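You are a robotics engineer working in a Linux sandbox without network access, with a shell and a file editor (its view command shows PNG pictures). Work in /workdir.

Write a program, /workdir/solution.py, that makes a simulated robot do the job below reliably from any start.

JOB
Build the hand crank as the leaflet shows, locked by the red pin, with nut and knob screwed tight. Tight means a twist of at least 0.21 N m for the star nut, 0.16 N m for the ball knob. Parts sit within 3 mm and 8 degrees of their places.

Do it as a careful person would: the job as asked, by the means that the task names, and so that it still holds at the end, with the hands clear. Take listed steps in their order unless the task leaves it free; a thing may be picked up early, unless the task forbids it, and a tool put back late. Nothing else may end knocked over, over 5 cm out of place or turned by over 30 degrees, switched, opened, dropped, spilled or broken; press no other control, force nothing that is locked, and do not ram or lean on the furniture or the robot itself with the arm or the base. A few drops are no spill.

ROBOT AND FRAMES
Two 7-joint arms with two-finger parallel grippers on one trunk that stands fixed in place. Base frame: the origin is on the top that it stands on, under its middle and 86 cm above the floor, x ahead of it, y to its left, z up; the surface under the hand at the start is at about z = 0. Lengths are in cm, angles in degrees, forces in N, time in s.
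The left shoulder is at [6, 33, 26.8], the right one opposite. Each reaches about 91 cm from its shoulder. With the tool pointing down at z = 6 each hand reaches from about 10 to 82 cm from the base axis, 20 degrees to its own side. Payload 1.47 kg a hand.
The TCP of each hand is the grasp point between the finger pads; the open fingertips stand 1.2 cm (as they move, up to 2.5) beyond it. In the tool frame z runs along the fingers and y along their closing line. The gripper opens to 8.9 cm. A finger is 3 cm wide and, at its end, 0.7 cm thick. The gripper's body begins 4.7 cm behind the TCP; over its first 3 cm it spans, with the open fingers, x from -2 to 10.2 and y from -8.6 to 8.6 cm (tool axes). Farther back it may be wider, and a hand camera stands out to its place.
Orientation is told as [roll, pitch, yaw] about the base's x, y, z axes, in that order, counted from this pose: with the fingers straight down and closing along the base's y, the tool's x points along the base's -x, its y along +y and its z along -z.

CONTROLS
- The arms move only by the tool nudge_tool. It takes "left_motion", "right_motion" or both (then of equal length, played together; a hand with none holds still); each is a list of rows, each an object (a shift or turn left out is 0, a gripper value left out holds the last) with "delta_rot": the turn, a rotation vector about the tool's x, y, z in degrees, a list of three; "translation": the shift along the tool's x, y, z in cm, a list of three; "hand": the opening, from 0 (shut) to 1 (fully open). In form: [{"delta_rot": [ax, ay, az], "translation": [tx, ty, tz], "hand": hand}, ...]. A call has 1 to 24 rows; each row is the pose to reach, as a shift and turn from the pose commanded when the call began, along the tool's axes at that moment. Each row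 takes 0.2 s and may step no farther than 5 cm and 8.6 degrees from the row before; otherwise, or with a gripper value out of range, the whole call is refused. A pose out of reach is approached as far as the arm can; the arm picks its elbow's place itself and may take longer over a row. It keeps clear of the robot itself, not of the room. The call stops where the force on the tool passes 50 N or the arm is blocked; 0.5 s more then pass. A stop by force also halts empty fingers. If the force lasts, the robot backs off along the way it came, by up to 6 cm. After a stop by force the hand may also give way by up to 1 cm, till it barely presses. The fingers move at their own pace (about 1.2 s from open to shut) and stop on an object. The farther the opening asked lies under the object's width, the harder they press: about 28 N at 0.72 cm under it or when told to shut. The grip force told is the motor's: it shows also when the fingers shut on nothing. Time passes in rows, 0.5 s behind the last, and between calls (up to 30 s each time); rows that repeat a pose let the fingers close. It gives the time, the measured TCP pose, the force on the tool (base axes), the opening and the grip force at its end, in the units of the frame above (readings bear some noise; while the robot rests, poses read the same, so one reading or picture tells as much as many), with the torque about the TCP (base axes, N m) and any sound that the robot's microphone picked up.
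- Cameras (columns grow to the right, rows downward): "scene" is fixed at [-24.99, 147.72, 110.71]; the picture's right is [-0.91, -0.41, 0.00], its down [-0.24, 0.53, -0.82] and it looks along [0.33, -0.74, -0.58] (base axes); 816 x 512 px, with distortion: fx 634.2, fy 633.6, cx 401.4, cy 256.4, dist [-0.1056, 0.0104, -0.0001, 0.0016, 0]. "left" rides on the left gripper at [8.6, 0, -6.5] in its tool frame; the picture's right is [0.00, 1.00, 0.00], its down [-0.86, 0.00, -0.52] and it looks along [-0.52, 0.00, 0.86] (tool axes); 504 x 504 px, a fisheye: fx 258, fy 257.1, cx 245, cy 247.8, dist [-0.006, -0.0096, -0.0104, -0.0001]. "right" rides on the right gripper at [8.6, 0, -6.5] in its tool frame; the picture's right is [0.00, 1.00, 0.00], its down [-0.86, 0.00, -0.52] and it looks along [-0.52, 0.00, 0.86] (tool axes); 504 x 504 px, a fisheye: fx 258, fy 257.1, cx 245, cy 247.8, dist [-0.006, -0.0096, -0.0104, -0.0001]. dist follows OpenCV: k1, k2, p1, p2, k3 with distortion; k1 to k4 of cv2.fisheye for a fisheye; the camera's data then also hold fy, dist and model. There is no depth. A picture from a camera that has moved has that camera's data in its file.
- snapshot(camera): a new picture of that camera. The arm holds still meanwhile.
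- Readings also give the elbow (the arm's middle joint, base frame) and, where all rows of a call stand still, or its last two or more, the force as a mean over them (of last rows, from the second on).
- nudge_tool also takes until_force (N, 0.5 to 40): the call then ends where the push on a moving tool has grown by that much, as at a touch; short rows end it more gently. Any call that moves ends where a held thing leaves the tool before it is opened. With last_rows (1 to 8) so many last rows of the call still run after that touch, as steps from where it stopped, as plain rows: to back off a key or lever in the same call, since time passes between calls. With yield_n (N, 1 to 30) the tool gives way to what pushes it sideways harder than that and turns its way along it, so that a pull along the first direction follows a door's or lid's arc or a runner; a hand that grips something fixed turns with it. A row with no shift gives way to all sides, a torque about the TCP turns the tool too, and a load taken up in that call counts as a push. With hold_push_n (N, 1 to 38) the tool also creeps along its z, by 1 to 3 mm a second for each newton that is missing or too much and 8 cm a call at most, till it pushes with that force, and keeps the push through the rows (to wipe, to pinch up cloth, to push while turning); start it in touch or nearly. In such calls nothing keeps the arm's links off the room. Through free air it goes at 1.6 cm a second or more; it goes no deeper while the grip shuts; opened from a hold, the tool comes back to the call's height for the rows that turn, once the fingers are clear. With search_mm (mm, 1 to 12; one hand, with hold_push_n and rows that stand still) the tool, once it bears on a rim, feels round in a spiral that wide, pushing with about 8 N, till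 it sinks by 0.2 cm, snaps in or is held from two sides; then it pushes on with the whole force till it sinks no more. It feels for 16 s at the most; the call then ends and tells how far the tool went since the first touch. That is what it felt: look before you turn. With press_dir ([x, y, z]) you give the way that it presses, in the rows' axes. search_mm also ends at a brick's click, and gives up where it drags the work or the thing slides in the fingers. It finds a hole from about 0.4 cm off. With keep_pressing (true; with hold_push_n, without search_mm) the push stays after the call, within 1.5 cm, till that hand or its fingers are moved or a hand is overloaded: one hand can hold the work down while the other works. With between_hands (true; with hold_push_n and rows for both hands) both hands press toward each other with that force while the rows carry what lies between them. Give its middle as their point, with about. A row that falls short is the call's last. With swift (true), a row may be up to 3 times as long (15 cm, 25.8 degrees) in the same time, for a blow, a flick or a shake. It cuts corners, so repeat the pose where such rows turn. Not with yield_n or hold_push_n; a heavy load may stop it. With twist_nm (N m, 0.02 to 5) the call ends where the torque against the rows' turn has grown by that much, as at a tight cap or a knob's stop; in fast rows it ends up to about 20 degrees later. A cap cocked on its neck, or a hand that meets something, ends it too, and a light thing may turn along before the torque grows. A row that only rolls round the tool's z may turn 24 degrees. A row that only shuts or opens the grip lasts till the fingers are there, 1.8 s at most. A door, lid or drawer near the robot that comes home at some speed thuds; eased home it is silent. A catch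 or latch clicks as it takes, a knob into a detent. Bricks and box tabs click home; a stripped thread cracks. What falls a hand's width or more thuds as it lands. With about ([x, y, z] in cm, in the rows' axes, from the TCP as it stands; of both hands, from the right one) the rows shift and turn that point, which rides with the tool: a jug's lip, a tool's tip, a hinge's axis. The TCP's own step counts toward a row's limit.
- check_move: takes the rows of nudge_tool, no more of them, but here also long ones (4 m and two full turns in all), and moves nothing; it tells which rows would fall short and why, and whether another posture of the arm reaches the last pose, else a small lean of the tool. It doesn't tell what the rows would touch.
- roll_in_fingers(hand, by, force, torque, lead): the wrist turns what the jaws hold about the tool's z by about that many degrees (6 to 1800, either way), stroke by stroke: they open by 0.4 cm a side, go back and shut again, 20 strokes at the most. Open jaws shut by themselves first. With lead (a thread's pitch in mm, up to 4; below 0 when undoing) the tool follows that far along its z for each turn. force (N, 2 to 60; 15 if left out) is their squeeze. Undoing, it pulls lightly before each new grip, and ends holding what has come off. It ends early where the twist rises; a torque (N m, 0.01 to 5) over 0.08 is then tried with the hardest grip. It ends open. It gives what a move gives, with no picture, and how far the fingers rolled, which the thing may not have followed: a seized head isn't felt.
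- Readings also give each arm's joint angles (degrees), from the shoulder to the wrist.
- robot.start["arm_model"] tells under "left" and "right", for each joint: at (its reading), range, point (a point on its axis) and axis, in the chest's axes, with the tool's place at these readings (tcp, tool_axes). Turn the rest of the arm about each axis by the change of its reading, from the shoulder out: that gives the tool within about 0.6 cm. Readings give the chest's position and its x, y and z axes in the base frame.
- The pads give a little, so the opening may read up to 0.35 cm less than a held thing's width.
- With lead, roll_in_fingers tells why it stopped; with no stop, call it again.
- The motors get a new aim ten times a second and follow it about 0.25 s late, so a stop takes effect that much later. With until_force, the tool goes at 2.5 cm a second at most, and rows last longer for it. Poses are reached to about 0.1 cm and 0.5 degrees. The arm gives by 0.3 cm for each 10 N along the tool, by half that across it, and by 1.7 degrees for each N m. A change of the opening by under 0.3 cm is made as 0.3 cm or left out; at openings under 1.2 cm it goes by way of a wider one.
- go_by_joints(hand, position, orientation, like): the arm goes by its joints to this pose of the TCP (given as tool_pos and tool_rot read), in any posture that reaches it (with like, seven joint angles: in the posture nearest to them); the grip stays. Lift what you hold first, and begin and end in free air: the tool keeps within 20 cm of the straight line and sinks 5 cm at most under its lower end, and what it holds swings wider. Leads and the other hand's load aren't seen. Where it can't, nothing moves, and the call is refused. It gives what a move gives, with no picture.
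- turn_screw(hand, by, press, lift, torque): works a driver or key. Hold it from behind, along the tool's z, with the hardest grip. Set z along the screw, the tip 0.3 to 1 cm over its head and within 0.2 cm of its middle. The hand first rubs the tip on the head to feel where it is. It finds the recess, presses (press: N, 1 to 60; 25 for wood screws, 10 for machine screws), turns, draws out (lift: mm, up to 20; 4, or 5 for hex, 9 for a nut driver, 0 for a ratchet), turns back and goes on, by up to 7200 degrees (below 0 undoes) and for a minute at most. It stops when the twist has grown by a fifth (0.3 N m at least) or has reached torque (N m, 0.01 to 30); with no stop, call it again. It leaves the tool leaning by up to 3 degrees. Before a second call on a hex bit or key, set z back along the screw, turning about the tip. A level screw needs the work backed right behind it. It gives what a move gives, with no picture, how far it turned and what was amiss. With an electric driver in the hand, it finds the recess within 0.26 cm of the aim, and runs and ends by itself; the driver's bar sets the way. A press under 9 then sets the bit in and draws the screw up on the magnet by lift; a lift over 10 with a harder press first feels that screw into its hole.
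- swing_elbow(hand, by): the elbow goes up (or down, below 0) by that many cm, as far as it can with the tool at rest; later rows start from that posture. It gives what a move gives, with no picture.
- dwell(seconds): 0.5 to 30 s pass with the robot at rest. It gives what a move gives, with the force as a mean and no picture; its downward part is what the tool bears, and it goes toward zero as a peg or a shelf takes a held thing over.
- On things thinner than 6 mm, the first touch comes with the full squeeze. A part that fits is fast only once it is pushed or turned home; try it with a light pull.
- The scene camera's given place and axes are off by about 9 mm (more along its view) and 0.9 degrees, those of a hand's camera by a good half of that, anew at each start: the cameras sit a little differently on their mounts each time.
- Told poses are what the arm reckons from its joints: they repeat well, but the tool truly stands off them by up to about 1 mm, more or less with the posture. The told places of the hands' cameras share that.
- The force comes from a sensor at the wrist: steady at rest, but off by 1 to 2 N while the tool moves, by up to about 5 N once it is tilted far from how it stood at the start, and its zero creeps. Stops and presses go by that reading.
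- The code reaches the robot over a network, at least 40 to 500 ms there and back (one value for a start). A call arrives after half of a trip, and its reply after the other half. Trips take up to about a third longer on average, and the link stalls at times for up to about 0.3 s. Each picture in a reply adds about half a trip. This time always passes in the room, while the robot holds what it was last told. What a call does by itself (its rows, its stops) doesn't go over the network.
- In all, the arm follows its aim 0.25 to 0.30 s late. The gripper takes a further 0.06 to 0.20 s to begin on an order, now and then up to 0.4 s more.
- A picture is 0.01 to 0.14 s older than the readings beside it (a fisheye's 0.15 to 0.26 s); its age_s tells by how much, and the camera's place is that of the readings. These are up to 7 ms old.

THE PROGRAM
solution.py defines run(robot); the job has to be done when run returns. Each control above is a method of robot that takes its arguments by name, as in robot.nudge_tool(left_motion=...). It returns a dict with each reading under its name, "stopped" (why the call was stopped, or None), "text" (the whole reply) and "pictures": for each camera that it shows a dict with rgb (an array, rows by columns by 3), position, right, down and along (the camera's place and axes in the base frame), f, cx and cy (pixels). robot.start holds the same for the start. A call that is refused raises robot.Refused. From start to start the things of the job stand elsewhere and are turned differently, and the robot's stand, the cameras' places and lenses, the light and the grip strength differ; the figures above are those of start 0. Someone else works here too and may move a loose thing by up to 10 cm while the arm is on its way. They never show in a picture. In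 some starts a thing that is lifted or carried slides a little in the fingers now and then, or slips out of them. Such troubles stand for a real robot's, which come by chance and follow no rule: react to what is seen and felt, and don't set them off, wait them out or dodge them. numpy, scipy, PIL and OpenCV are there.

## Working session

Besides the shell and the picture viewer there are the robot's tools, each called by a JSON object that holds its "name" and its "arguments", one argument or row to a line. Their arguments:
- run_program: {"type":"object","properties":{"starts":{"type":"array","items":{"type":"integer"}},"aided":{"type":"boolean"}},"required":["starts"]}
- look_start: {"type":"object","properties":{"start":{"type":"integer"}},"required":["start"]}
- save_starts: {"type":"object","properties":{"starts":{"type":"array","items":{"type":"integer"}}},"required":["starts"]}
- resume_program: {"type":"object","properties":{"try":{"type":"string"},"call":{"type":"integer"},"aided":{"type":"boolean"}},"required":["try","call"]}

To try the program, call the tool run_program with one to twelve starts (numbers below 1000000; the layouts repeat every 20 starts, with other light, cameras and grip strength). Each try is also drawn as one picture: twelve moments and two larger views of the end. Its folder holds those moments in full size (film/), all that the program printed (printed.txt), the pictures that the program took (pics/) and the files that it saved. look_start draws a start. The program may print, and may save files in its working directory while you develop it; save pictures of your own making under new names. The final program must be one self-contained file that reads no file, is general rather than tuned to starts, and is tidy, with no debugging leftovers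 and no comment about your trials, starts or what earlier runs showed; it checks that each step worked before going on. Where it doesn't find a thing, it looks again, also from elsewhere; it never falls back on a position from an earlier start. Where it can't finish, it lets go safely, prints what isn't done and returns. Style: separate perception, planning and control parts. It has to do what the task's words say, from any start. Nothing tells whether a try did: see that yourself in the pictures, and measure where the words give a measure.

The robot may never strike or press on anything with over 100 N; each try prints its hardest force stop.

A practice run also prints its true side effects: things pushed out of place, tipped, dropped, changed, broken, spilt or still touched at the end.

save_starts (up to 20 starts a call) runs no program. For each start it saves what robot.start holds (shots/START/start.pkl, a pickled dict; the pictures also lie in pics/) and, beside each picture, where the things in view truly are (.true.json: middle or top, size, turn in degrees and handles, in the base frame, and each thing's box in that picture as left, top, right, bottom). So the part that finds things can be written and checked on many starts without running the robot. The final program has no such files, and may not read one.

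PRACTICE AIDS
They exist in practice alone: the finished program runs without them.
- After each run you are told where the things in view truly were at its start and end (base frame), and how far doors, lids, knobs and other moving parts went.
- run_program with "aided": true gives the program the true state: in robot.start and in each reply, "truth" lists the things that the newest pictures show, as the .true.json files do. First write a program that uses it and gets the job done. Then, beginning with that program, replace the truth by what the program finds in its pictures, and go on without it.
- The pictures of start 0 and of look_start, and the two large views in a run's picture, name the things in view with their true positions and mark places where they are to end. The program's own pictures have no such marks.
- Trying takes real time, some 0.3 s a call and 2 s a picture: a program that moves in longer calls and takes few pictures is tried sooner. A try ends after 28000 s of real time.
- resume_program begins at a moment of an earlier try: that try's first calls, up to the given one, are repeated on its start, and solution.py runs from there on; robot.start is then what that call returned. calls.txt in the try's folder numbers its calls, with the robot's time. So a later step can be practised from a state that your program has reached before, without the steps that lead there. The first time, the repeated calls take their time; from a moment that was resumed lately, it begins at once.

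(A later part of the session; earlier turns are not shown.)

{"name": "run_program", "arguments": {
  "starts": [6,8,11,12,13,14,15,16,17,18],
  "aided": true
}}

```text
start 6: the program ran to its end; ended at 1256 s after 607 calls; force stops 0; side effects: none; picture: runs/042_start6/film.png
truly, at the start (base frame, cm): bronze thrust washer middle [26.8, 48.0, 4.3], turned -90.0 degrees; brass bushing middle [30.3, 55.5, 5.2], turned -90.0 degrees; chain sprocket middle [38.3, 49.0, 5.1], turned -90.0 degrees; crank arm middle [41.8, 12.2, 4.5], turned -90.0 degrees; steel top washer middle [25.8, 40.0, 4.2], turned -90.0 degrees; lock pin middle [31.3, 6.5, 6.9], turned -90.0 degrees; star nut middle [26.3, 22.0, 4.1], turned -90.0 degrees; ball knob middle [28.3, 14.0, 5.3], turned -90.0 degrees; nail middle [56.0, -15.0, 8.1], slid to 0.0 (shut 0.0, open 3.6); block with a started nail middle [56.0, -15.0, 3.2], turned 83.0 degrees; burred steel strip middle [41.0, -15.0, 0.3], turned 86.0 degrees; crank leaflet middle [58.0, 28.0, 13.0], turned -90.0 degrees; crank mount middle [36.3, 31.0, 8.1], turned -90.0 degrees; crank parts board middle [34.3, 31.0, 4.3], turned -90.0 degrees; plywood sample middle [30.0, 71.0, 0.6], turned 90.0 degrees; bottom right sixteen-drawer parts cabinet drawer middle [61.3, 40.5, 38.9], slid to 0.0 (shut 0.0, open 12.5)
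truly, at the end (base frame, cm): chain sprocket middle [36.3, 36.0, 8.9], turned -91.0 degrees; crank arm middle [36.2, 30.2, 9.9], turned -91.0 degrees; steel top washer middle [36.4, 36.0, 10.9], turned -117.0 degrees; lock pin middle [36.2, 29.5, 8.0], turned -90.0 degrees; star nut middle [36.3, 36.0, 11.9], turned -110.0 degrees; ball knob middle [36.1, 23.4, 11.5], turned -91.0 degrees; crank mount middle [36.3, 31.0, 8.1], turned -90.0 degrees; crank parts board middle [34.3, 31.0, 4.3], turned -90.0 degrees; corded drill middle [39.1, -40.1, 3.1], turned 180.0 degrees; crank leaflet middle [58.0, 28.0, 13.0], turned -90.0 degrees; drill trigger middle [37.0, -38.4, 2.3], slid to -0.0 (shut 0.0, open 0.8); wing nut middle [58.4, 42.0, 38.1], turned 102.0 degrees; drill chuck middle [50.6, -33.5, 3.1], turned to 0.0 degrees (shut 0.0, open 360.0); bottom right sixteen-drawer parts cabinet drawer middle [61.3, 40.5, 38.9], slid to 0.0 (shut 0.0, open 12.5); burred steel strip middle [41.0, -15.0, 0.3], turned 86.0 degrees; nail middle [56.0, -15.0, 8.1], slid to 0.0 (shut 0.0, open 3.6)
truly, parts that move: nail slides from 0 (shut) to 36 (open) mm: 0 at the start, 0 to 0 on the way, 0 at the end; bottom right sixteen-drawer parts cabinet drawer slides from 0 (shut) to 125 (open) mm: 0 at the start, 0 to 0 on the way, 0 at the end; drill trigger slides from 0 (shut) to 8 (open) mm: -0 at the start, -0 to -0 on the way, -0 at the end; drill chuck turns from 0 (shut) to 360 (open) degrees: 0 at the start, 0 to 0 on the way, 0 at the end; bottom third sixteen-drawer parts cabinet drawer slides from 0 (shut) to 125 (open) mm: 0 at the start, 0 to 0 on the way, 0 at the end
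steel washer: the fingers missed it
The crank is built, locked and screwed tight.

start 8: the program ran to its end; ended at 1207 s after 666 calls; force stops 0; side effects: none; picture: runs/042_start8/film.png
truly, at the start (base frame, cm): bronze thrust washer middle [26.8, 38.0, 4.3], turned -90.0 degrees; brass bushing middle [30.3, 45.5, 5.2], turned -90.0 degrees; chain sprocket middle [38.3, 39.0, 5.1], turned -90.0 degrees; crank arm middle [41.8, 2.2, 4.5], turned -90.0 degrees; steel top washer middle [25.8, 30.0, 4.2], turned -90.0 degrees; lock pin middle [31.3, -3.5, 6.9], turned -90.0 degrees; star nut middle [26.3, 12.0, 4.1], turned -90.0 degrees; ball knob middle [28.3, 4.0, 5.3], turned -90.0 degrees; nut middle [58.4, 41.8, 37.6], turned 102.0 degrees; bottom third sixteen-drawer parts cabinet drawer middle [61.3, 40.2, 38.9], slid to 0.0 (shut 0.0, open 12.5); wing nut middle [58.4, 32.1, 38.1], turned 102.0 degrees; bottom right sixteen-drawer parts cabinet drawer middle [61.3, 30.5, 38.9], slid to 0.0 (shut 0.0, open 12.5); paint can lid middle [58.0, 60.0, 9.8], turned -90.0 degrees; plywood sample middle [30.0, 61.0, 0.6], turned 90.0 degrees; crank mount middle [36.3, 21.0, 8.1], turned -90.0 degrees; crank leaflet middle [58.0, 18.0, 13.0], turned -90.0 degrees
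truly, at the end (base frame, cm): chain sprocket middle [36.3, 26.0, 8.9], turned -92.0 degrees; crank arm middle [36.1, 20.2, 9.9], turned -92.0 degrees; steel top washer middle [36.3, 26.1, 10.9], turned -91.0 degrees; lock pin middle [36.2, 19.6, 8.0], turned -91.0 degrees; star nut middle [36.3, 26.0, 11.9], turned -110.0 degrees; ball knob middle [35.9, 13.4, 11.5], turned -89.0 degrees; crank mount middle [36.3, 21.0, 8.1], turned -90.0 degrees; crank parts board middle [34.3, 21.0, 4.3], turned -90.0 degrees; burred steel strip middle [41.0, -25.0, 0.3], turned 86.0 degrees; nail middle [56.0, -25.0, 8.1], slid to 0.0 (shut 0.0, open 3.6); bottom right sixteen-drawer parts cabinet drawer middle [61.3, 30.5, 38.9], slid to 0.0 (shut 0.0, open 12.5); crank leaflet middle [58.0, 18.0, 13.0], turned -90.0 degrees; corded drill middle [39.1, -50.1, 3.1], turned -180.0 degrees; block with a started nail middle [56.0, -25.0, 3.2], turned 83.0 degrees; drill trigger middle [37.1, -48.4, 2.3], slid to -0.0 (shut 0.0, open 0.8); drill chuck middle [50.6, -43.5, 3.1], turned to 0.0 degrees (shut 0.0, open 360.0)
truly, parts that move: bottom third sixteen-drawer parts cabinet drawer slides from 0 (shut) to 125 (open) mm: 0 at the start, 0 to 0 on the way, 0 at the end; bottom right sixteen-drawer parts cabinet drawer slides from 0 (shut) to 125 (open) mm: 0 at the start, 0 to 0 on the way, 0 at the end; nail slides from 0 (shut) to 36 (open) mm: 0 at the start, 0 to 0 on the way, 0 at the end; drill chuck turns from 0 (shut) to 360 (open) degrees: 0 at the start, 0 to 0 on the way, 0 at the end; drill trigger slides from 0 (shut) to 8 (open) mm: -0 at the start, -0 to -0 on the way, -0 at the end
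The crank is built, locked and screwed tight.

start 11: the program ran to its end; ended at 1060 s after 564 calls; force stops 0; side effects: none; picture: runs/042_start11/film.png
truly, at the start (base frame, cm): bronze thrust washer middle [21.8, 38.0, 4.3], turned -90.0 degrees; brass bushing middle [25.3, 45.5, 5.2], turned -90.0 degrees; chain sprocket middle [33.3, 39.0, 5.1], turned -90.0 degrees; crank arm middle [36.8, 2.2, 4.5], turned -90.0 degrees; steel top washer middle [20.8, 30.0, 4.2], turned -90.0 degrees; lock pin middle [26.3, -3.5, 6.9], turned -90.0 degrees; star nut middle [21.3, 12.0, 4.1], turned -90.0 degrees; ball knob middle [23.3, 4.0, 5.3], turned -90.0 degrees; crank leaflet middle [53.0, 18.0, 13.0], turned -90.0 degrees; crank mount middle [31.3, 21.0, 8.1], turned -90.0 degrees; bright steel slide plate middle [24.0, 81.0, 0.4], turned 90.0 degrees; plywood sample middle [25.0, 61.0, 0.6], turned 90.0 degrees; crank parts board middle [29.3, 21.0, 4.3], turned -90.0 degrees; bottom right sixteen-drawer parts cabinet drawer middle [56.3, 30.5, 38.9], slid to 0.0 (shut 0.0, open 12.5); washer middle [38.0, 75.0, 0.1], turned 90.0 degrees; washer middle [38.0, 79.0, 0.1], turned 90.0 degrees
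truly, at the end (base frame, cm): bronze thrust washer middle [31.4, 26.1, 6.8], turned -90.0 degrees; chain sprocket middle [31.3, 26.1, 8.9], turned -91.0 degrees; crank arm middle [31.3, 20.2, 9.9], turned -91.0 degrees; steel top washer middle [31.4, 26.1, 10.9], turned -121.0 degrees; lock pin middle [31.3, 19.6, 8.0], turned -90.0 degrees; star nut middle [31.3, 26.1, 11.9], turned -107.0 degrees; ball knob middle [31.2, 13.4, 11.5], turned -89.0 degrees; crank mount middle [31.3, 21.1, 8.1], turned -90.0 degrees; crank parts board middle [29.3, 21.0, 4.3], turned -90.0 degrees; bottom right sixteen-drawer parts cabinet drawer middle [56.3, 30.5, 38.9], slid to 0.0 (shut 0.0, open 12.5); nail middle [51.0, -25.0, 8.1], slid to 0.0 (shut 0.0, open 3.6); bottom third sixteen-drawer parts cabinet drawer middle [56.3, 40.2, 38.9], slid to 0.0 (shut 0.0, open 12.5); crank leaflet middle [53.0, 18.0, 13.0], turned -90.0 degrees; burred steel strip middle [36.0, -25.0, 0.3], turned 86.0 degrees; block with a started nail middle [51.0, -25.0, 3.2], turned 83.0 degrees; corded drill middle [34.1, -50.1, 3.1], turned -180.0 degrees
truly, parts that move: bottom right sixteen-drawer parts cabinet drawer slides from 0 (shut) to 125 (open) mm: 0 at the start, 0 to 0 on the way, 0 at the end; nail slides from 0 (shut) to 36 (open) mm: 0 at the start, 0 to 0 on the way, 0 at the end; drill chuck turns from 0 (shut) to 360 (open) degrees: 0 at the start, 0 to 0 on the way, 0 at the end; bottom second sixteen-drawer parts cabinet drawer slides from 0 (shut) to 125 (open) mm: 0 at the start, 0 to 0 on the way, 0 at the end; bottom third sixteen-drawer parts cabinet drawer slides from 0 (shut) to 125 (open) mm: 0 at the start, 0 to 0 on the way, 0 at the end; bottom left sixteen-drawer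 parts cabinet drawer slides from 0 (shut) to 125 (open) mm: 0 at the start, 0 to 0 on the way, 0 at the end
The crank is built, locked and screwed tight.

start 12: the program ran to its end; ended at 1310 s after 755 calls; force stops 0; side effects: none; picture: runs/042_start12/film.png
truly, at the start (base frame, cm): bronze thrust washer middle [26.8, 38.0, 4.3], turned -90.0 degrees; brass bushing middle [30.3, 45.5, 5.2], turned -90.0 degrees; chain sprocket middle [38.3, 39.0, 5.1], turned -90.0 degrees; crank arm middle [41.8, 2.2, 4.5], turned -90.0 degrees; steel top washer middle [25.8, 30.0, 4.2], turned -90.0 degrees; lock pin middle [31.3, -3.5, 6.9], turned -90.0 degrees; star nut middle [26.3, 12.0, 4.1], turned -90.0 degrees; ball knob middle [28.3, 4.0, 5.3], turned -90.0 degrees; bottom third sixteen-drawer parts cabinet drawer middle [61.3, 40.2, 38.9], slid to 0.0 (shut 0.0, open 12.5); wing nut middle [58.4, 32.0, 38.1], turned 102.0 degrees; paint can lid middle [58.0, 60.0, 9.8], turned -90.0 degrees; bottom right sixteen-drawer parts cabinet drawer middle [61.3, 30.5, 38.9], slid to 0.0 (shut 0.0, open 12.5); crank leaflet middle [58.0, 18.0, 13.0], turned -90.0 degrees; blue paint can middle [58.0, 60.0, 4.9], turned -90.0 degrees; plywood sample middle [30.0, 61.0, 0.6], turned 90.0 degrees; crank mount middle [36.3, 21.0, 8.1], turned -90.0 degrees
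truly, at the end (base frame, cm): chain sprocket middle [36.3, 26.1, 8.9], turned -91.0 degrees; crank arm middle [36.3, 20.2, 9.9], turned -91.0 degrees; steel top washer middle [36.3, 26.1, 10.9], turned -91.0 degrees; lock pin middle [36.3, 19.6, 8.0], turned 149.0 degrees; star nut middle [36.3, 26.1, 11.9], turned -108.0 degrees; ball knob middle [36.2, 13.4, 11.5], turned -90.0 degrees; crank mount middle [36.3, 21.1, 8.1], turned -90.0 degrees; crank parts board middle [34.3, 21.0, 4.3], turned -90.0 degrees; wing nut middle [58.4, 32.0, 38.1], turned 102.0 degrees; burred steel strip middle [41.0, -25.0, 0.3], turned 86.0 degrees; nail middle [56.0, -25.0, 8.1], slid to 0.0 (shut 0.0, open 3.6); bottom right sixteen-drawer parts cabinet drawer middle [61.3, 30.5, 38.9], slid to 0.0 (shut 0.0, open 12.5); crank leaflet middle [58.0, 18.0, 13.0], turned -90.0 degrees; bottom third sixteen-drawer parts cabinet drawer middle [61.3, 40.2, 38.9], slid to 0.0 (shut 0.0, open 12.5); corded drill middle [39.1, -50.1, 3.1], turned 180.0 degrees; block with a started nail middle [56.0, -25.0, 3.2], turned 83.0 degrees
truly, parts that move: bottom third sixteen-drawer parts cabinet drawer slides from 0 (shut) to 125 (open) mm: 0 at the start, 0 to 0 on the way, 0 at the end; bottom right sixteen-drawer parts cabinet drawer slides from 0 (shut) to 125 (open) mm: 0 at the start, 0 to 0 on the way, 0 at the end; nail slides from 0 (shut) to 36 (open) mm: 0 at the start, 0 to 0 on the way, 0 at the end; drill trigger slides from 0 (shut) to 8 (open) mm: -0 at the start, -0 to -0 on the way, -0 at the end; drill chuck turns from 0 (shut) to 360 (open) degrees: 0 at the start, 0 to 0 on the way, 0 at the end
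red pin: it slipped out of the fingers
The crank is built, locked and screwed tight.

start 13: the program ran to its end; ended at 1058 s after 573 calls; force stops 0; side effects: none; picture: runs/042_start13/film.png
truly, at the start (base frame, cm): bronze thrust washer middle [26.8, 48.0, 4.3], turned -90.0 degrees; brass bushing middle [30.3, 55.5, 5.2], turned -90.0 degrees; chain sprocket middle [38.3, 49.0, 5.1], turned -90.0 degrees; crank arm middle [41.8, 12.2, 4.5], turned -90.0 degrees; steel top washer middle [25.8, 40.0, 4.2], turned -90.0 degrees; lock pin middle [31.3, 6.5, 6.9], turned -90.0 degrees; star nut middle [26.3, 22.0, 4.1], turned -90.0 degrees; ball knob middle [28.3, 14.0, 5.3], turned -90.0 degrees; nut middle [58.4, 51.8, 37.6], turned 102.0 degrees; wing nut middle [58.4, 42.0, 38.1], turned 102.0 degrees; bottom third sixteen-drawer parts cabinet drawer middle [61.3, 50.2, 38.9], slid to 0.0 (shut 0.0, open 12.5); bottom second sixteen-drawer parts cabinet drawer middle [61.3, 59.9, 38.9], slid to 0.0 (shut 0.0, open 12.5); bottom right sixteen-drawer parts cabinet drawer middle [61.3, 40.5, 38.9], slid to 0.0 (shut 0.0, open 12.5); nail middle [56.0, -15.0, 8.1], slid to 0.0 (shut 0.0, open 3.6); block with a started nail middle [56.0, -15.0, 3.2], turned 83.0 degrees; paint can lid middle [58.0, 70.0, 9.8], turned -90.0 degrees
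truly, at the end (base frame, cm): chain sprocket middle [36.3, 36.0, 8.9], turned -91.0 degrees; crank arm middle [36.3, 30.2, 9.9], turned -91.0 degrees; steel top washer middle [36.3, 36.1, 10.9], turned -91.0 degrees; lock pin middle [36.3, 29.6, 8.0], turned -90.0 degrees; star nut middle [36.4, 36.0, 11.9], turned -107.0 degrees; ball knob middle [36.3, 23.4, 11.5], turned -90.0 degrees; crank mount middle [36.4, 31.0, 8.1], turned -90.0 degrees; crank parts board middle [34.3, 31.0, 4.3], turned -90.0 degrees; corded drill middle [39.1, -40.1, 3.1], turned 180.0 degrees; crank leaflet middle [58.0, 28.0, 13.0], turned -90.0 degrees; drill trigger middle [37.0, -38.4, 2.3], slid to -0.0 (shut 0.0, open 0.8); wing nut middle [58.4, 42.0, 38.1], turned 102.0 degrees; drill chuck middle [50.6, -33.5, 3.1], turned to 0.0 degrees (shut 0.0, open 360.0); bottom right sixteen-drawer parts cabinet drawer middle [61.3, 40.5, 38.9], slid to 0.0 (shut 0.0, open 12.5); burred steel strip middle [41.0, -15.0, 0.3], turned 86.0 degrees; nail middle [56.0, -15.0, 8.1], slid to 0.0 (shut 0.0, open 3.6)
truly, parts that move: bottom third sixteen-drawer parts cabinet drawer slides from 0 (shut) to 125 (open) mm: 0 at the start, 0 to 0 on the way, 0 at the end; bottom second sixteen-drawer parts cabinet drawer slides from 0 (shut) to 125 (open) mm: 0 at the start, 0 to 0 on the way, 0 at the end; bottom right sixteen-drawer parts cabinet drawer slides from 0 (shut) to 125 (open) mm: 0 at the start, 0 to 0 on the way, 0 at the end; nail slides from 0 (shut) to 36 (open) mm: 0 at the start, 0 to 0 on the way, 0 at the end; drill trigger slides from 0 (shut) to 8 (open) mm: -0 at the start, -0 to -0 on the way, -0 at the end; drill chuck turns from 0 (shut) to 360 (open) degrees: 0 at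 the start, 0 to 0 on the way, 0 at the end
The crank is built, locked and screwed tight.

start 14: the program ran to its end; ended at 1256 s after 700 calls; force stops 0; side effects: none; picture: runs/042_start14/film.png
truly, at the start (base frame, cm): bronze thrust washer middle [26.8, 38.0, 4.3], turned -90.0 degrees; brass bushing middle [30.3, 45.5, 5.2], turned -90.0 degrees; chain sprocket middle [38.3, 39.0, 5.1], turned -90.0 degrees; crank arm middle [41.8, 2.2, 4.5], turned -90.0 degrees; steel top washer middle [25.8, 30.0, 4.2], turned -90.0 degrees; lock pin middle [31.3, -3.5, 6.9], turned -90.0 degrees; star nut middle [26.3, 12.0, 4.1], turned -90.0 degrees; ball knob middle [28.3, 4.0, 5.3], turned -90.0 degrees; nut middle [58.4, 41.8, 37.6], turned 102.0 degrees; wing nut middle [58.4, 32.0, 38.1], turned 102.0 degrees; bottom third sixteen-drawer parts cabinet drawer middle [61.3, 40.2, 38.9], slid to 0.0 (shut 0.0, open 12.5); nut middle [61.6, 38.7, 37.6], turned 70.0 degrees; bottom second sixteen-drawer parts cabinet drawer middle [61.3, 49.9, 38.9], slid to 0.0 (shut 0.0, open 12.5); bottom right sixteen-drawer parts cabinet drawer middle [61.3, 30.5, 38.9], slid to 0.0 (shut 0.0, open 12.5); wing nut middle [61.6, 29.0, 38.1], turned 70.0 degrees; bottom left sixteen-drawer parts cabinet drawer middle [61.3, 59.6, 38.9], slid to 0.0 (shut 0.0, open 12.5)
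truly, at the end (base frame, cm): chain sprocket middle [36.2, 26.1, 8.9], turned -91.0 degrees; crank arm middle [36.1, 20.3, 9.9], turned -91.0 degrees; steel top washer middle [36.2, 26.1, 10.9], turned -87.0 degrees; lock pin middle [36.1, 19.6, 8.0], turned -92.0 degrees; star nut middle [36.2, 26.1, 11.9], turned -111.0 degrees; ball knob middle [35.9, 13.4, 11.5], turned -91.0 degrees; crank mount middle [36.2, 21.1, 8.1], turned -90.0 degrees; crank parts board middle [34.3, 21.0, 4.3], turned -90.0 degrees; wing nut middle [58.4, 32.0, 38.1], turned 102.0 degrees; burred steel strip middle [41.0, -25.0, 0.3], turned 86.0 degrees; nail middle [56.0, -25.0, 8.1], slid to 0.0 (shut 0.0, open 3.6); bottom right sixteen-drawer parts cabinet drawer middle [61.3, 30.5, 38.9], slid to 0.0 (shut 0.0, open 12.5); crank leaflet middle [58.0, 18.0, 13.0], turned -90.0 degrees; bottom third sixteen-drawer parts cabinet drawer middle [61.3, 40.2, 38.9], slid to 0.0 (shut 0.0, open 12.5); corded drill middle [39.1, -50.1, 3.1], turned 180.0 degrees; block with a started nail middle [56.0, -25.0, 3.2], turned 83.0 degrees
truly, parts that move: bottom third sixteen-drawer parts cabinet drawer slides from 0 (shut) to 125 (open) mm: 0 at the start, 0 to 0 on the way, 0 at the end; bottom second sixteen-drawer parts cabinet drawer slides from 0 (shut) to 125 (open) mm: 0 at the start, 0 to 0 on the way, 0 at the end; bottom right sixteen-drawer parts cabinet drawer slides from 0 (shut) to 125 (open) mm: 0 at the start, 0 to 0 on the way, 0 at the end; bottom left sixteen-drawer parts cabinet drawer slides from 0 (shut) to 125 (open) mm: 0 at the start, 0 to 0 on the way, 0 at the end; nail slides from 0 (shut) to 36 (open) mm: 0 at the start, 0 to 0 on the way, 0 at the end; drill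 chuck turns from 0 (shut) to 360 (open) degrees: 0 at the start, 0 to 0 on the way, 0 at the end
star nut: it slipped out of the fingers
The crank is built, locked and screwed tight.

start 15: the program ran to its end; ended at 1129 s after 642 calls; force stops 0; side effects: none; picture: runs/042_start15/film.png
truly, at the start (base frame, cm): bronze thrust washer middle [26.8, 38.0, 4.3], turned -90.0 degrees; brass bushing middle [30.3, 45.5, 5.2], turned -90.0 degrees; chain sprocket middle [38.3, 39.0, 5.1], turned -90.0 degrees; crank arm middle [41.8, 2.2, 4.5], turned -90.0 degrees; steel top washer middle [25.8, 30.0, 4.2], turned -90.0 degrees; lock pin middle [31.3, -3.5, 6.9], turned -90.0 degrees; star nut middle [26.3, 12.0, 4.1], turned -90.0 degrees; ball knob middle [28.3, 4.0, 5.3], turned -90.0 degrees; bottom right sixteen-drawer parts cabinet drawer middle [61.3, 30.5, 38.9], slid to 0.0 (shut 0.0, open 12.5); crank leaflet middle [58.0, 18.0, 13.0], turned -90.0 degrees; crank mount middle [36.3, 21.0, 8.1], turned -90.0 degrees; paint can lid middle [58.0, 60.0, 9.8], turned -90.0 degrees; nail middle [56.0, -25.0, 8.1], slid to 0.0 (shut 0.0, open 3.6); plywood sample middle [30.0, 61.0, 0.6], turned 90.0 degrees; crank parts board middle [34.3, 21.0, 4.3], turned -90.0 degrees; block with a started nail middle [56.0, -25.0, 3.2], turned 83.0 degrees
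truly, at the end (base frame, cm): chain sprocket middle [36.2, 26.1, 8.9], turned -90.0 degrees; crank arm middle [36.2, 20.3, 9.9], turned -90.0 degrees; steel top washer middle [36.2, 26.1, 10.9], turned -91.0 degrees; lock pin middle [36.2, 19.6, 8.0], turned -91.0 degrees; star nut middle [36.2, 26.1, 11.9], turned -109.0 degrees; ball knob middle [36.2, 13.4, 11.5], turned -90.0 degrees; crank mount middle [36.2, 21.1, 8.1], turned -90.0 degrees; crank parts board middle [34.3, 21.0, 4.3], turned -90.0 degrees; burred steel strip middle [41.0, -25.0, 0.3], turned 86.0 degrees; nail middle [56.0, -25.0, 8.1], slid to 0.0 (shut 0.0, open 3.6); bottom right sixteen-drawer parts cabinet drawer middle [61.3, 30.5, 38.9], slid to 0.0 (shut 0.0, open 12.5); crank leaflet middle [58.0, 18.0, 13.0], turned -90.0 degrees; corded drill middle [39.1, -50.1, 3.1], turned -180.0 degrees; block with a started nail middle [56.0, -25.0, 3.2], turned 83.0 degrees; drill trigger middle [37.1, -48.4, 2.3], slid to -0.0 (shut 0.0, open 0.8); drill chuck middle [50.6, -43.5, 3.1], turned to 0.0 degrees (shut 0.0, open 360.0)
truly, parts that move: bottom right sixteen-drawer parts cabinet drawer slides from 0 (shut) to 125 (open) mm: 0 at the start, 0 to 0 on the way, 0 at the end; nail slides from 0 (shut) to 36 (open) mm: 0 at the start, 0 to 0 on the way, 0 at the end; drill trigger slides from 0 (shut) to 8 (open) mm: -0 at the start, -0 to -0 on the way, -0 at the end; drill chuck turns from 0 (shut) to 360 (open) degrees: 0 at the start, 0 to 0 on the way, 0 at the end
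The crank is built, locked and screwed tight.

start 16: the program ran to its end; ended at 1340 s after 752 calls; force stops 0; side effects: none; picture: runs/042_start16/film.png
truly, at the start (base frame, cm): bronze thrust washer middle [26.8, 38.0, 4.3], turned -90.0 degrees; brass bushing middle [30.3, 45.5, 5.2], turned -90.0 degrees; chain sprocket middle [38.3, 39.0, 5.1], turned -90.0 degrees; crank arm middle [41.8, 2.2, 4.5], turned -90.0 degrees; steel top washer middle [25.8, 30.0, 4.2], turned -90.0 degrees; lock pin middle [31.3, -3.5, 6.9], turned -90.0 degrees; star nut middle [26.3, 12.0, 4.1], turned -90.0 degrees; ball knob middle [28.3, 4.0, 5.3], turned -90.0 degrees; nut middle [58.4, 41.8, 37.6], turned 102.0 degrees; bottom third sixteen-drawer parts cabinet drawer middle [61.3, 40.2, 38.9], slid to 0.0 (shut 0.0, open 12.5); wing nut middle [58.4, 32.0, 38.1], turned 102.0 degrees; paint can lid middle [58.0, 60.0, 9.8], turned -90.0 degrees; crank mount middle [36.3, 21.0, 8.1], turned -90.0 degrees; bottom right sixteen-drawer parts cabinet drawer middle [61.3, 30.5, 38.9], slid to 0.0 (shut 0.0, open 12.5); crank leaflet middle [58.0, 18.0, 13.0], turned -90.0 degrees; crank parts board middle [34.3, 21.0, 4.3], turned -90.0 degrees
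truly, at the end (base frame, cm): chain sprocket middle [36.3, 26.1, 8.9], turned -90.0 degrees; crank arm middle [36.4, 20.3, 9.9], turned -90.0 degrees; steel top washer middle [36.4, 26.1, 10.9], turned -136.0 degrees; lock pin middle [36.4, 19.6, 8.0], turned -102.0 degrees; star nut middle [36.3, 26.1, 11.9], turned -107.0 degrees; ball knob middle [36.5, 13.4, 11.5], turned -90.0 degrees; crank mount middle [36.4, 21.1, 8.1], turned -90.0 degrees; crank parts board middle [34.3, 21.0, 4.3], turned -90.0 degrees; wing nut middle [58.4, 32.0, 38.1], turned 102.0 degrees; burred steel strip middle [41.0, -25.0, 0.3], turned 86.0 degrees; nail middle [56.0, -25.0, 8.1], slid to 0.0 (shut 0.0, open 3.6); bottom right sixteen-drawer parts cabinet drawer middle [61.3, 30.5, 38.9], slid to 0.0 (shut 0.0, open 12.5); crank leaflet middle [58.0, 18.0, 13.0], turned -90.0 degrees; bottom third sixteen-drawer parts cabinet drawer middle [61.3, 40.2, 38.9], slid to 0.0 (shut 0.0, open 12.5); corded drill middle [39.1, -50.1, 3.1], turned 180.0 degrees; block with a started nail middle [56.0, -25.0, 3.2], turned 83.0 degrees
truly, parts that move: bottom third sixteen-drawer parts cabinet drawer slides from 0 (shut) to 125 (open) mm: 0 at the start, 0 to 0 on the way, 0 at the end; bottom right sixteen-drawer parts cabinet drawer slides from 0 (shut) to 125 (open) mm: 0 at the start, 0 to 0 on the way, 0 at the end; nail slides from 0 (shut) to 36 (open) mm: 0 at the start, 0 to 0 on the way, 0 at the end; drill trigger slides from 0 (shut) to 8 (open) mm: -0 at the start, -0 to -0 on the way, -0 at the end; drill chuck turns from 0 (shut) to 360 (open) degrees: 0 at the start, 0 to 0 on the way, 0 at the end
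crank arm: it slipped out of the fingers
crank arm: it slipped out of the fingers
The crank is built, locked and screwed tight.

start 17: the program ran to its end; ended at 1130 s after 581 calls; force stops 0; side effects: none; picture: runs/042_start17/film.png
truly, at the start (base frame, cm): bronze thrust washer middle [26.8, 38.0, 4.3], turned -90.0 degrees; brass bushing middle [30.3, 45.5, 5.2], turned -90.0 degrees; chain sprocket middle [38.3, 39.0, 5.1], turned -90.0 degrees; crank arm middle [41.8, 2.2, 4.5], turned -90.0 degrees; steel top washer middle [25.8, 30.0, 4.2], turned -90.0 degrees; lock pin middle [31.3, -3.5, 6.9], turned -90.0 degrees; star nut middle [26.3, 12.0, 4.1], turned -90.0 degrees; ball knob middle [28.3, 4.0, 5.3], turned -90.0 degrees; bottom right sixteen-drawer parts cabinet drawer middle [61.3, 30.5, 38.9], slid to 0.0 (shut 0.0, open 12.5); crank leaflet middle [58.0, 18.0, 13.0], turned -90.0 degrees; crank mount middle [36.3, 21.0, 8.1], turned -90.0 degrees; crank parts board middle [34.3, 21.0, 4.3], turned -90.0 degrees; paint can lid middle [58.0, 60.0, 9.8], turned -90.0 degrees; blue paint can middle [58.0, 60.0, 4.9], turned -90.0 degrees; plywood sample middle [30.0, 61.0, 0.6], turned 90.0 degrees; nail middle [56.0, -25.0, 8.1], slid to 0.0 (shut 0.0, open 3.6)
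truly, at the end (base frame, cm): chain sprocket middle [36.3, 26.1, 8.9], turned -91.0 degrees; crank arm middle [36.2, 20.2, 9.9], turned -91.0 degrees; steel top washer middle [36.3, 26.1, 10.9], turned -90.0 degrees; lock pin middle [36.2, 19.6, 8.0], turned -90.0 degrees; star nut middle [36.3, 26.1, 11.9], turned -110.0 degrees; ball knob middle [36.0, 13.4, 11.5], turned -90.0 degrees; crank mount middle [36.3, 21.1, 8.1], turned -90.0 degrees; crank parts board middle [34.3, 21.0, 4.3], turned -90.0 degrees; burred steel strip middle [41.0, -25.0, 0.3], turned 86.0 degrees; nail middle [56.0, -25.0, 8.1], slid to 0.0 (shut 0.0, open 3.6); crank leaflet middle [58.0, 18.0, 13.0], turned -90.0 degrees; corded drill middle [39.1, -50.1, 3.1], turned 180.0 degrees; block with a started nail middle [56.0, -25.0, 3.2], turned 83.0 degrees; drill trigger middle [37.0, -48.4, 2.3], slid to -0.0 (shut 0.0, open 0.8); drill chuck middle [50.6, -43.5, 3.1], turned to 0.0 degrees (shut 0.0, open 360.0); plywood sample middle [30.0, 61.0, 0.6], turned 90.0 degrees
truly, parts that move: bottom right sixteen-drawer parts cabinet drawer slides from 0 (shut) to 125 (open) mm: 0 at the start, 0 to 0 on the way, 0 at the end; nail slides from 0 (shut) to 36 (open) mm: 0 at the start, 0 to 0 on the way, 0 at the end; drill trigger slides from 0 (shut) to 8 (open) mm: -0 at the start, -0 to -0 on the way, -0 at the end; drill chuck turns from 0 (shut) to 360 (open) degrees: 0 at the start, 0 to 0 on the way, 0 at the end
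The crank is built, locked and screwed tight.

start 18: the program ran to its end; ended at 1435 s after 832 calls; force stops 0; side effects: none; picture: runs/042_start18/film.png
truly, at the start (base frame, cm): bronze thrust washer middle [21.8, 38.0, 4.3], turned -90.0 degrees; brass bushing middle [25.3, 45.5, 5.2], turned -90.0 degrees; chain sprocket middle [33.3, 39.0, 5.1], turned -90.0 degrees; crank arm middle [36.8, 2.2, 4.5], turned -90.0 degrees; steel top washer middle [20.8, 30.0, 4.2], turned -90.0 degrees; lock pin middle [26.3, -3.5, 6.9], turned -90.0 degrees; star nut middle [21.3, 12.0, 4.1], turned -90.0 degrees; ball knob middle [23.3, 4.0, 5.3], turned -90.0 degrees; wing nut middle [53.4, 32.1, 38.1], turned 102.0 degrees; bottom right sixteen-drawer parts cabinet drawer middle [56.3, 30.5, 38.9], slid to 0.0 (shut 0.0, open 12.5); bottom left sixteen-drawer parts cabinet drawer middle [56.3, 59.6, 38.9], slid to 0.0 (shut 0.0, open 12.5); crank leaflet middle [53.0, 18.0, 13.0], turned -90.0 degrees; crank mount middle [31.3, 21.0, 8.1], turned -90.0 degrees; crank parts board middle [29.3, 21.0, 4.3], turned -90.0 degrees; paint can lid middle [53.0, 60.0, 9.8], turned -90.0 degrees; nail middle [51.0, -25.0, 8.1], slid to 0.0 (shut 0.0, open 3.6)
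truly, at the end (base frame, cm): chain sprocket middle [31.3, 26.1, 8.9], turned -90.0 degrees; crank arm middle [31.3, 20.3, 9.9], turned -90.0 degrees; steel top washer middle [31.3, 26.1, 10.9], turned -106.0 degrees; lock pin middle [31.3, 19.6, 8.0], turned -81.0 degrees; star nut middle [31.3, 26.1, 11.9], turned -111.0 degrees; ball knob middle [31.3, 13.4, 11.5], turned -89.0 degrees; crank mount middle [31.3, 21.1, 8.1], turned -90.0 degrees; crank parts board middle [29.3, 21.0, 4.3], turned -90.0 degrees; bottom right sixteen-drawer parts cabinet drawer middle [56.3, 30.5, 38.9], slid to 0.0 (shut 0.0, open 12.5); nail middle [51.0, -25.0, 8.1], slid to 0.0 (shut 0.0, open 3.6); crank leaflet middle [53.0, 18.0, 13.0], turned -90.0 degrees; burred steel strip middle [36.0, -25.0, 0.3], turned 86.0 degrees; block with a started nail middle [51.0, -25.0, 3.2], turned 83.0 degrees; corded drill middle [34.1, -50.1, 3.1], turned -180.0 degrees; drill chuck middle [45.6, -43.5, 3.1], turned to 0.0 degrees (shut 0.0, open 360.0); drill trigger middle [32.1, -48.4, 2.3], slid to -0.0 (shut 0.0, open 0.8)
truly, parts that move: bottom right sixteen-drawer parts cabinet drawer slides from 0 (shut) to 125 (open) mm: 0 at the start, 0 to 0 on the way, 0 at the end; bottom left sixteen-drawer parts cabinet drawer slides from 0 (shut) to 125 (open) mm: 0 at the start, 0 to 0 on the way, 0 at the end; nail slides from 0 (shut) to 36 (open) mm: 0 at the start, 0 to 0 on the way, 0 at the end; drill chuck turns from 0 (shut) to 360 (open) degrees: 0 at the start, 0 to 0 on the way, 0 at the end; drill trigger slides from 0 (shut) to 8 (open) mm: -0 at the start, -0 to -0 on the way, -0 at the end
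star nut: it is no longer where it was
star nut: it slipped out of the fingers
star nut: it slipped out of the fingers
star nut: it is no longer where it was
The crank is built, locked and screwed tight.
```

```bash
cd /workdir/runs; for s in 6 8 11 12 13 14 15 16 17 18; do echo "--- $s"; grep -E "tighten|screw_down|TROUBLE|align_arm|find_hole|press " 042_start$s/dbg.txt | cut -c1-110 | tr '\n' ';' ; echo; grep -c ===== 042_start$s/dbg.txt; done
```

```text
--- 6
 223 find_hole [ 0.02 -0.01  0.01] ; 317 find_hole [-0.02 -0.24  3.85] ; 338 find_hole [-0.06 -0.03  3.62] ; 393 press -0.01 ; 514 TROUBLE the fingers missed it [26.15 39.85  7.  ] 4.65 ; 874 screw_down 6.06 None ; 889 tighten 0.36 3.04 ;1212 screw_down 5.87 None ;1217 tighten 0.28 3.76 ;
9
--- 8
 134 find_hole [-0.    0.02 -0.01] ; 208 find_hole [-0.07  0.05  0.02] ; 282 find_hole [ 0.02 -0.01  3.6 ] ; 332 press 0.00 ; 428 press -0.72 ; 467 align_arm True ; 586 find_hole [-0.07  0.05  0.74] ; 765 screw_down 6.03 None ; 774 tighten 0.35 3.04 ; 817 align_arm True ; 876 find_hole [ 0.02  0.01 -0.16] ; 928 screw_down 0.00 None ; 941 tighten 0.40 3.04 ;1171 screw_down 5.89 None ;1176 tighten 0.28 3.76 ;
9
--- 11
 195 find_hole [ 0.04 -0.06  2.71] ; 234 press -0.45 ; 306 find_hole [ 0.1  -0.15  3.38] ; 351 press 0.02 ; 712 screw_down 6.06 None ; 717 tighten 0.35 3.04 ;1022 screw_down 5.87 None ;1026 tighten 0.29 3.76 ;
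8
--- 12
 139 find_hole [0.01 0.23 0.02] ; 215 find_hole [ 0.05  0.09 -0.  ] ; 285 find_hole [-0.05 -0.02  3.34] ; 331 press 0.04 ; 405 find_hole [ 0.03 -0.08  1.33] ; 432 press -0.69 ; 469 align_arm True ; 746 screw_down 6.00 None ; 772 tighten 0.38 3.04 ; 815 TROUBLE it slipped out of the fingers [34.36 11.11 22.43] 0.0 ;1274 screw_down 5.89 None ;1280 tighten 0.29 3.76 ;
10
--- 13
 199 find_hole [-0.06 -0.07 -0.  ] ; 309 press -0.02 ; 452 find_hole [-0.03 -0.11  0.03] ; 685 screw_down 6.00 None ; 709 tighten 0.34 3.04 ; 785 find_hole [0.06 0.18 3.78] ; 796 find_hole [ 0.14  0.01 -0.13] ;1019 screw_down 5.87 None ;1023 tighten 0.30 3.76 ;
8
--- 14
 314 press -0.02 ; 410 press -0.57 ; 450 align_arm True ; 542 TROUBLE it slipped out of the fingers [26.25 11.98 15.07] 0.0 ; 825 screw_down 6.07 None ; 836 tighten 0.35 3.04 ; 878 align_arm True ; 989 screw_down 0.00 None ; 995 tighten 0.44 3.04 ;1219 screw_down 5.89 None ;1225 tighten 0.29 3.74 ;
10
--- 15
 229 press -0.89 ; 297 find_hole [0.25 0.11 3.4 ] ; 346 press -0.05 ; 476 find_hole [-0.03 -0.1  -0.  ] ; 535 find_hole [ 0.06 -0.02  0.74] ; 711 screw_down 6.06 None ; 716 tighten 0.34 3.04 ; 759 align_arm True ; 863 screw_down 0.00 None ; 869 tighten 0.34 3.04 ;1093 screw_down 5.89 None ;1100 tighten 0.27 3.74 ;
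9
--- 16
 219 press -0.66 ; 295 find_hole [0.13 0.13 4.11] ; 314 find_hole [0.07 0.01 3.98] ; 334 find_hole [0.19 0.11 3.95] ; 415 press 0.03 ; 458 TROUBLE it slipped out of the fingers [41.6   8.48 17.  ] 0.64 ; 556 TROUBLE it slipped out of the fingers [41.89  7.7  11.4 ] 0.81 ; 715 align_arm True ; 999 screw_down 6.08 None ;1003 tighten 0.38 3.04 ;1077 find_hole [-0.01 -0.15  1.69] ;1300 screw_down 5.92 None ;1306 tighten 0.30 3.76 ;
11
--- 17
 215 find_hole [-0.02 -0.11  0.01] ; 294 find_hole [-0.    0.14  3.49] ; 344 press -0.00 ; 453 align_arm True ; 753 screw_down 6.03 None ; 768 tighten 0.35 3.04 ; 853 find_hole [-0.03 -0.11 -0.19] ;1090 screw_down 5.89 None ;1097 tighten 0.30 3.74 ;
8
--- 18
 299 press -0.01 ; 443 TROUBLE it is no longer where it was [21.32 12.02  8.22] 4.69 ; 513 TROUBLE it slipped out of the fingers [21.26 12.02 12.23] 0.0 ; 615 TROUBLE it slipped out of the fingers [21.03 11.96 13.22] 0.0 ; 698 TROUBLE it is no longer where it was [20.94 11.91  8.31] 4.73 ; 986 screw_down 6.06 None ; 996 tighten 0.34 3.04 ;1038 align_arm True ;1110 find_hole [ 0.16 -0.11 -0.27] ;1158 screw_down 0.00 None ;1165 tighten 0.44 3.04 ;1398 screw_down 5.87 None ;1403 tighten 0.29 3.76 ;
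13
```

```bash
cd /workdir/runs; sed -n '/===== steel/,/===== star/p' 042_start6/dbg.txt | cut -c1-190; echo; sed -n '/===== star/,/===== red/p' 042_start18/dbg.txt | grep -v track_mount | cut -c1-190
```

```text
 480 ===== steel washer pic 28
 480 transfer steel washer lean 0 grasp [25.77 39.88  6.53] y-90 l0 release y-90 l0 checks 2 
 498 confirm steel washer True 0.86/0.86 [25.79 39.88  4.26] t0.0 y0.0 TRUE d[-0.01 -0.12  0.06] t0 y-90.0 
 514 TROUBLE the fingers missed it [26.15 39.85  7.  ] 4.65 
 517 ===== steel washer pic 29
 555 track_mount True [36.19 30.82  8.14] t0.0 y-89.8 TRUE d[-0.01 -0.18  0.04] t0 y-90.0 
 555 _find steel washer 2 1.00 [25.7  39.88  4.23] t0.0 y-0.0 TRUE d[-0.   -0.12  0.03] t0 y-86.0 
 555 transfer steel washer lean 0 grasp [25.7  39.88  6.5 ] y-60 l0 release y-90 l0 checks 2 
 578 confirm steel washer True 0.87/0.87 [25.73 39.89  4.23] t0.0 y-0.0 TRUE d[ 0.03 -0.11  0.03] t0 y-86.0 
 593 confirm steel washer True 0.86/0.86 [25.72 39.78  4.23] t1.8 y0.0 TRUE d[ 0.02 -0.12  0.03] t0 y-86.0 
 593 in_hand 0.88 [-0.12 -0.01  0.12] [-0.2 -0.7 -0. ] 
 604 in_hand 0.83 [ 0.09  0.02 -0.03] [-0.4 -2.3 -0. ] 
 604 check_hold [36.17 35.81 14.65] t0.1 y-29.8 TRUE d[-0.03 -0.19  0.05] t2 y-116.0 3.0 
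 604 track_mount True [36.22 30.88  8.14] t0.0 y-89.9 TRUE d[ 0.02 -0.12  0.04] t0 y-90.0 
 620 lower True 0.07 [ 0.05 -0.05] [-0.5 -0.5 -0.2] 
 634 track_mount True [36.21 30.82  8.14] t0.0 y-89.8 TRUE d[ 0.01 -0.18  0.04] t0 y-90.0 
 634 track_arm True [36.21 30.02 10.02] t2.4 y-89.8 TRUE d[ 0.01 -0.08  0.02] t3 y-90.0 
 634 inspect steel washer True 0.88/0.88 (array([-0.06,  0.05,  0.  ]), '[36.24 35.88 10.99] t0.0 y-89.8 TRUE d[ 0.04 -0.12 -0.01] t1 y-116.0') 
 634 ===== star nut pic 42

 428 ===== star nut pic 33
 428 transfer star nut lean 0 grasp [21.29 12.    6.2 ] y-150 l0 release y-90 l0 checks 4 
 443 confirm star nut False 0.55/0.96 [21.29 12.    4.14] t0.0 y29.8 TRUE d[-0.01 -0.    0.04] t0 y-90.0 
 443 TROUBLE it is no longer where it was [21.32 12.02  8.22] 4.69 
 446 ===== star nut pic 34
 477 _find star nut 2 0.90 [21.27 12.02  4.14] t0.0 y30.0 TRUE d[-0.03  0.02  0.04] t0 y-90.0 
 477 transfer star nut lean 0 grasp [21.27 12.02  6.2 ] y-90 l0 release y-90 l0 checks 2 
 499 confirm star nut True 0.96/0.96 [21.29 12.06  4.14] t0.0 y30.2 TRUE d[-0.01  0.06  0.04] t0 y-90.0 
 511 confirm star nut True 0.98/0.98 [21.21 12.08  4.14] t0.1 y29.9 TRUE d[0.01 0.08 0.04] t0 y-90.0 
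 511 in_hand 0.99 [ 0.01  0.   -0.01] [-0.2 -0.1 -0.2] 
 513 TROUBLE it slipped out of the fingers [21.26 12.02 12.23] 0.0 
 515 ===== star nut pic 44
 534 track_arm True [31.15 20.21 10.01] t2.8 y-90.9 TRUE d[-0.05  0.01  0.11] t3 y-91.0 
 534 inspect star nut False 0.00/0.46 False 
 564 _find star nut 2 0.89 [21.04 11.95  4.14] t0.0 y47.4 TRUE d[-0.06 -0.05  0.04] t0 y-72.0 
 564 _find star nut 3 0.89 [21.04 11.95  4.14] t0.0 y47.4 TRUE d[-0.06 -0.05  0.04] t0 y-72.0 (14s)
 564 transfer star nut lean 0 grasp [21.04 11.95  6.2 ] y-73 l0 release y-90 l0 checks 2 
 601 confirm star nut True 0.96/0.96 [21.09 12.    4.14] t0.0 y47.3 TRUE d[-0.01  0.    0.04] t0 y-72.0 
 613 confirm star nut True 0.97/0.97 [21.06 11.94  4.14] t0.1 y47.9 TRUE d[0.06 0.04 0.04] t0 y-72.0 
 613 in_hand 0.98 [-0.03  0.    0.02] [-0.1 -0.6 -0.6] 
 615 TROUBLE it slipped out of the fingers [21.03 11.96 13.22] 0.0 
 617 ===== star nut pic 56
 635 track_arm True [31.14 20.22 10.02] t2.7 y-90.9 TRUE d[-0.06  0.02  0.12] t3 y-91.0 
 635 inspect star nut False 0.00/0.47 False 
 665 _find star nut 2 0.93 [20.96 11.89  4.14] t0.0 y10.7 TRUE d[-0.04 -0.01  0.04] t0 y-49.0 
 665 _find star nut 3 0.93 [20.96 11.89  4.14] t0.0 y10.6 TRUE d[-0.04 -0.01  0.04] t0 y-49.0 (15s)
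 665 transfer star nut lean 0 grasp [20.96 11.89  6.2 ] y-109 l0 release y-90 l0 checks 2 
 698 confirm star nut False 0.00/0.09 [20.96 11.89  4.14] t0.0 y10.6 TRUE d[-1.74 -6.11  0.04] t0 y-51.0 
 698 TROUBLE it is no longer where it was [20.94 11.91  8.31] 4.73 
 701 ===== star nut pic 67
 709 track_arm True [31.15 20.2  10.01] t2.8 y-90.9 TRUE d[-0.05 -0.    0.11] t3 y-91.0 
 709 inspect star nut False 0.00/0.46 False 
 739 _find star nut 2 0.87 [22.71 18.    4.14] t0.0 y8.6 TRUE d[ 0.01 -0.    0.04] t0 y-51.0 
 739 _find star nut 3 0.87 [22.72 17.99  4.14] t0.0 y69.1 TRUE d[ 0.02 -0.01  0.04] t0 y-51.0 (16s)
 739 transfer star nut lean 0 grasp [22.72 17.99  6.2 ] y-51 l0 release y-90 l0 checks 2 
 778 confirm star nut True 0.93/0.93 [22.76 18.06  4.14] t0.0 y69.0 TRUE d[0.06 0.06 0.04] t0 y-51.0 
 788 confirm star nut True 0.98/0.98 [22.71 18.08  4.14] t0.0 y68.7 TRUE d[0.01 0.08 0.04] t0 y-51.0 
 788 in_hand 0.97 [-0.04  0.    0.03] [-0.1 -0.5  0.5] 
 807 in_hand 0.93 [-0.08 -0.02 -0.03] [0.1 0.9 0.3] 
 807 check_hold [31.29 26.   15.46] t0.1 y29.9 TRUE d[0.09 0.1  0.06] t0 y-91.0 3.12 
 817 lower True 0.79 [0.   0.04] [0.  0.  0.1] 
 986 screw_down 6.06 None 
 996 tighten 0.34 3.04 
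1013 track_arm True [31.05 20.22 10.06] t2.3 y-91.4 TRUE d[0.05 0.02 0.06] t2 y-91.0 
1013 inspect star nut True 0.91/0.91 (array([0.01, 0.02, 0.05]), '[31.23 25.99 12.  ] t0.0 y-48.1 TRUE d[ 0.03 -0.01  0.1 ] t0 y-109.0') 
1038 track_arm True [31.19 20.22 10.05] t2.3 y-90.4 TRUE d[-0.01  0.02  0.05] t3 y-90.0 
1038 inspect crank arm True 0.85/0.85 (array([-0.07, -0.02,  0.12]), '[31.21 20.25 10.08] t3.6 y-90.3 TRUE d[0.01 0.05 0.08] t3 y-90.0') 
1038 align_arm True 
1038 ===== red pin pic 84
1123 ===== star nut pic 89
1123 transfer star nut lean 0 grasp [31.26 26.05 14.06] y-108 l0 release y-108 l0 checks 2 
1143 confirm star nut True 0.95/0.95 [31.28 26.08 12.  ] t0.1 y-48.6 TRUE d[ 0.08 -0.02  0.1 ] t0 y-108.0 
1143 in_hand 0.95 [ 0.1  -0.01 -0.08] [0.  0.7 0.4] 
1144 lower True 0.05 [0.01 0.05] [-0.5 -0.1  0.5] 
1158 screw_down 0.00 None 
1165 tighten 0.44 3.04 
1177 track_arm True [31.26 20.26  9.97] t3.3 y-89.6 TRUE d[-0.04 -0.04  0.07] t4 y-90.0 
1177 inspect star nut True 0.93/0.93 (array([-0.  ,  0.01,  0.09]), '[31.24 26.1  12.05] t0.0 y-50.0 TRUE d[ 0.04 -0.    0.15] t0 y-110.0') 
1177 ===== ball knob pic 92
1177 transfer ball knob lean 0 grasp [23.26  3.96  6.74] y-90 l0 release y-90 l3 checks 2 
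1192 confirm ball knob True 0.90/0.90 [23.28  3.93  5.41] t0.0 y0.0 TRUE d[-0.02 -0.07  0.11] t0 y-90.0 
1206 confirm ball knob True 0.90/0.90 [23.21  3.91  5.41] t0.4 y-0.0 TRUE d[ 0.01 -0.09  0.11] t0 y-90.0 
1206 in_hand 0.87 [ 0.   -0.01 -0.01] [ 0.  -0.2 -0. ] 
1217 in_hand 0.95 [-0.04  0.03  0.02] [-0.1  0.8  0. ] 
1217 check_hold [31.34 13.3  14.54] t3.4 y0.7 TRUE d[ 0.04 -0.1   0.04] t4 y-89.0 3.76 
1217 track_arm True [31.28 20.19  9.96] t3.4 y-89.6 TRUE d[-0.02 -0.11  0.06] t4 y-90.0 
1227 lower True 0.72 [ 0.03 -0.09] [-0.6  0.6  0.5] 
1398 screw_down 5.87 None 
1403 tighten 0.29 3.76 
1418 track_arm True [31.3  20.26 10.08] t2.4 y-90.2 TRUE d[ 0.   -0.04  0.18] t4 y-90.0 
1418 inspect ball knob True 0.97/0.97 (array([ 0.2 , -0.02, -0.38]), '[31.26 13.3  11.43] t2.4 y-90.2 TRUE d[-0.04 -0.1  -0.07] t4 y-89.0') 
1427 track_arm True [31.31 20.24 10.03] t2.5 y-90.1 TRUE d[ 0.01 -0.06  0.13] t4 y-90.0 
1427 inspect red pin True 0.98/0.98 (array([-0.02,  0.01, -0.05]), '[31.32 19.56  8.15] t0.0 y-90.0 TRUE d[ 0.02 -0.04  0.15] t1 y-81.0') 
```

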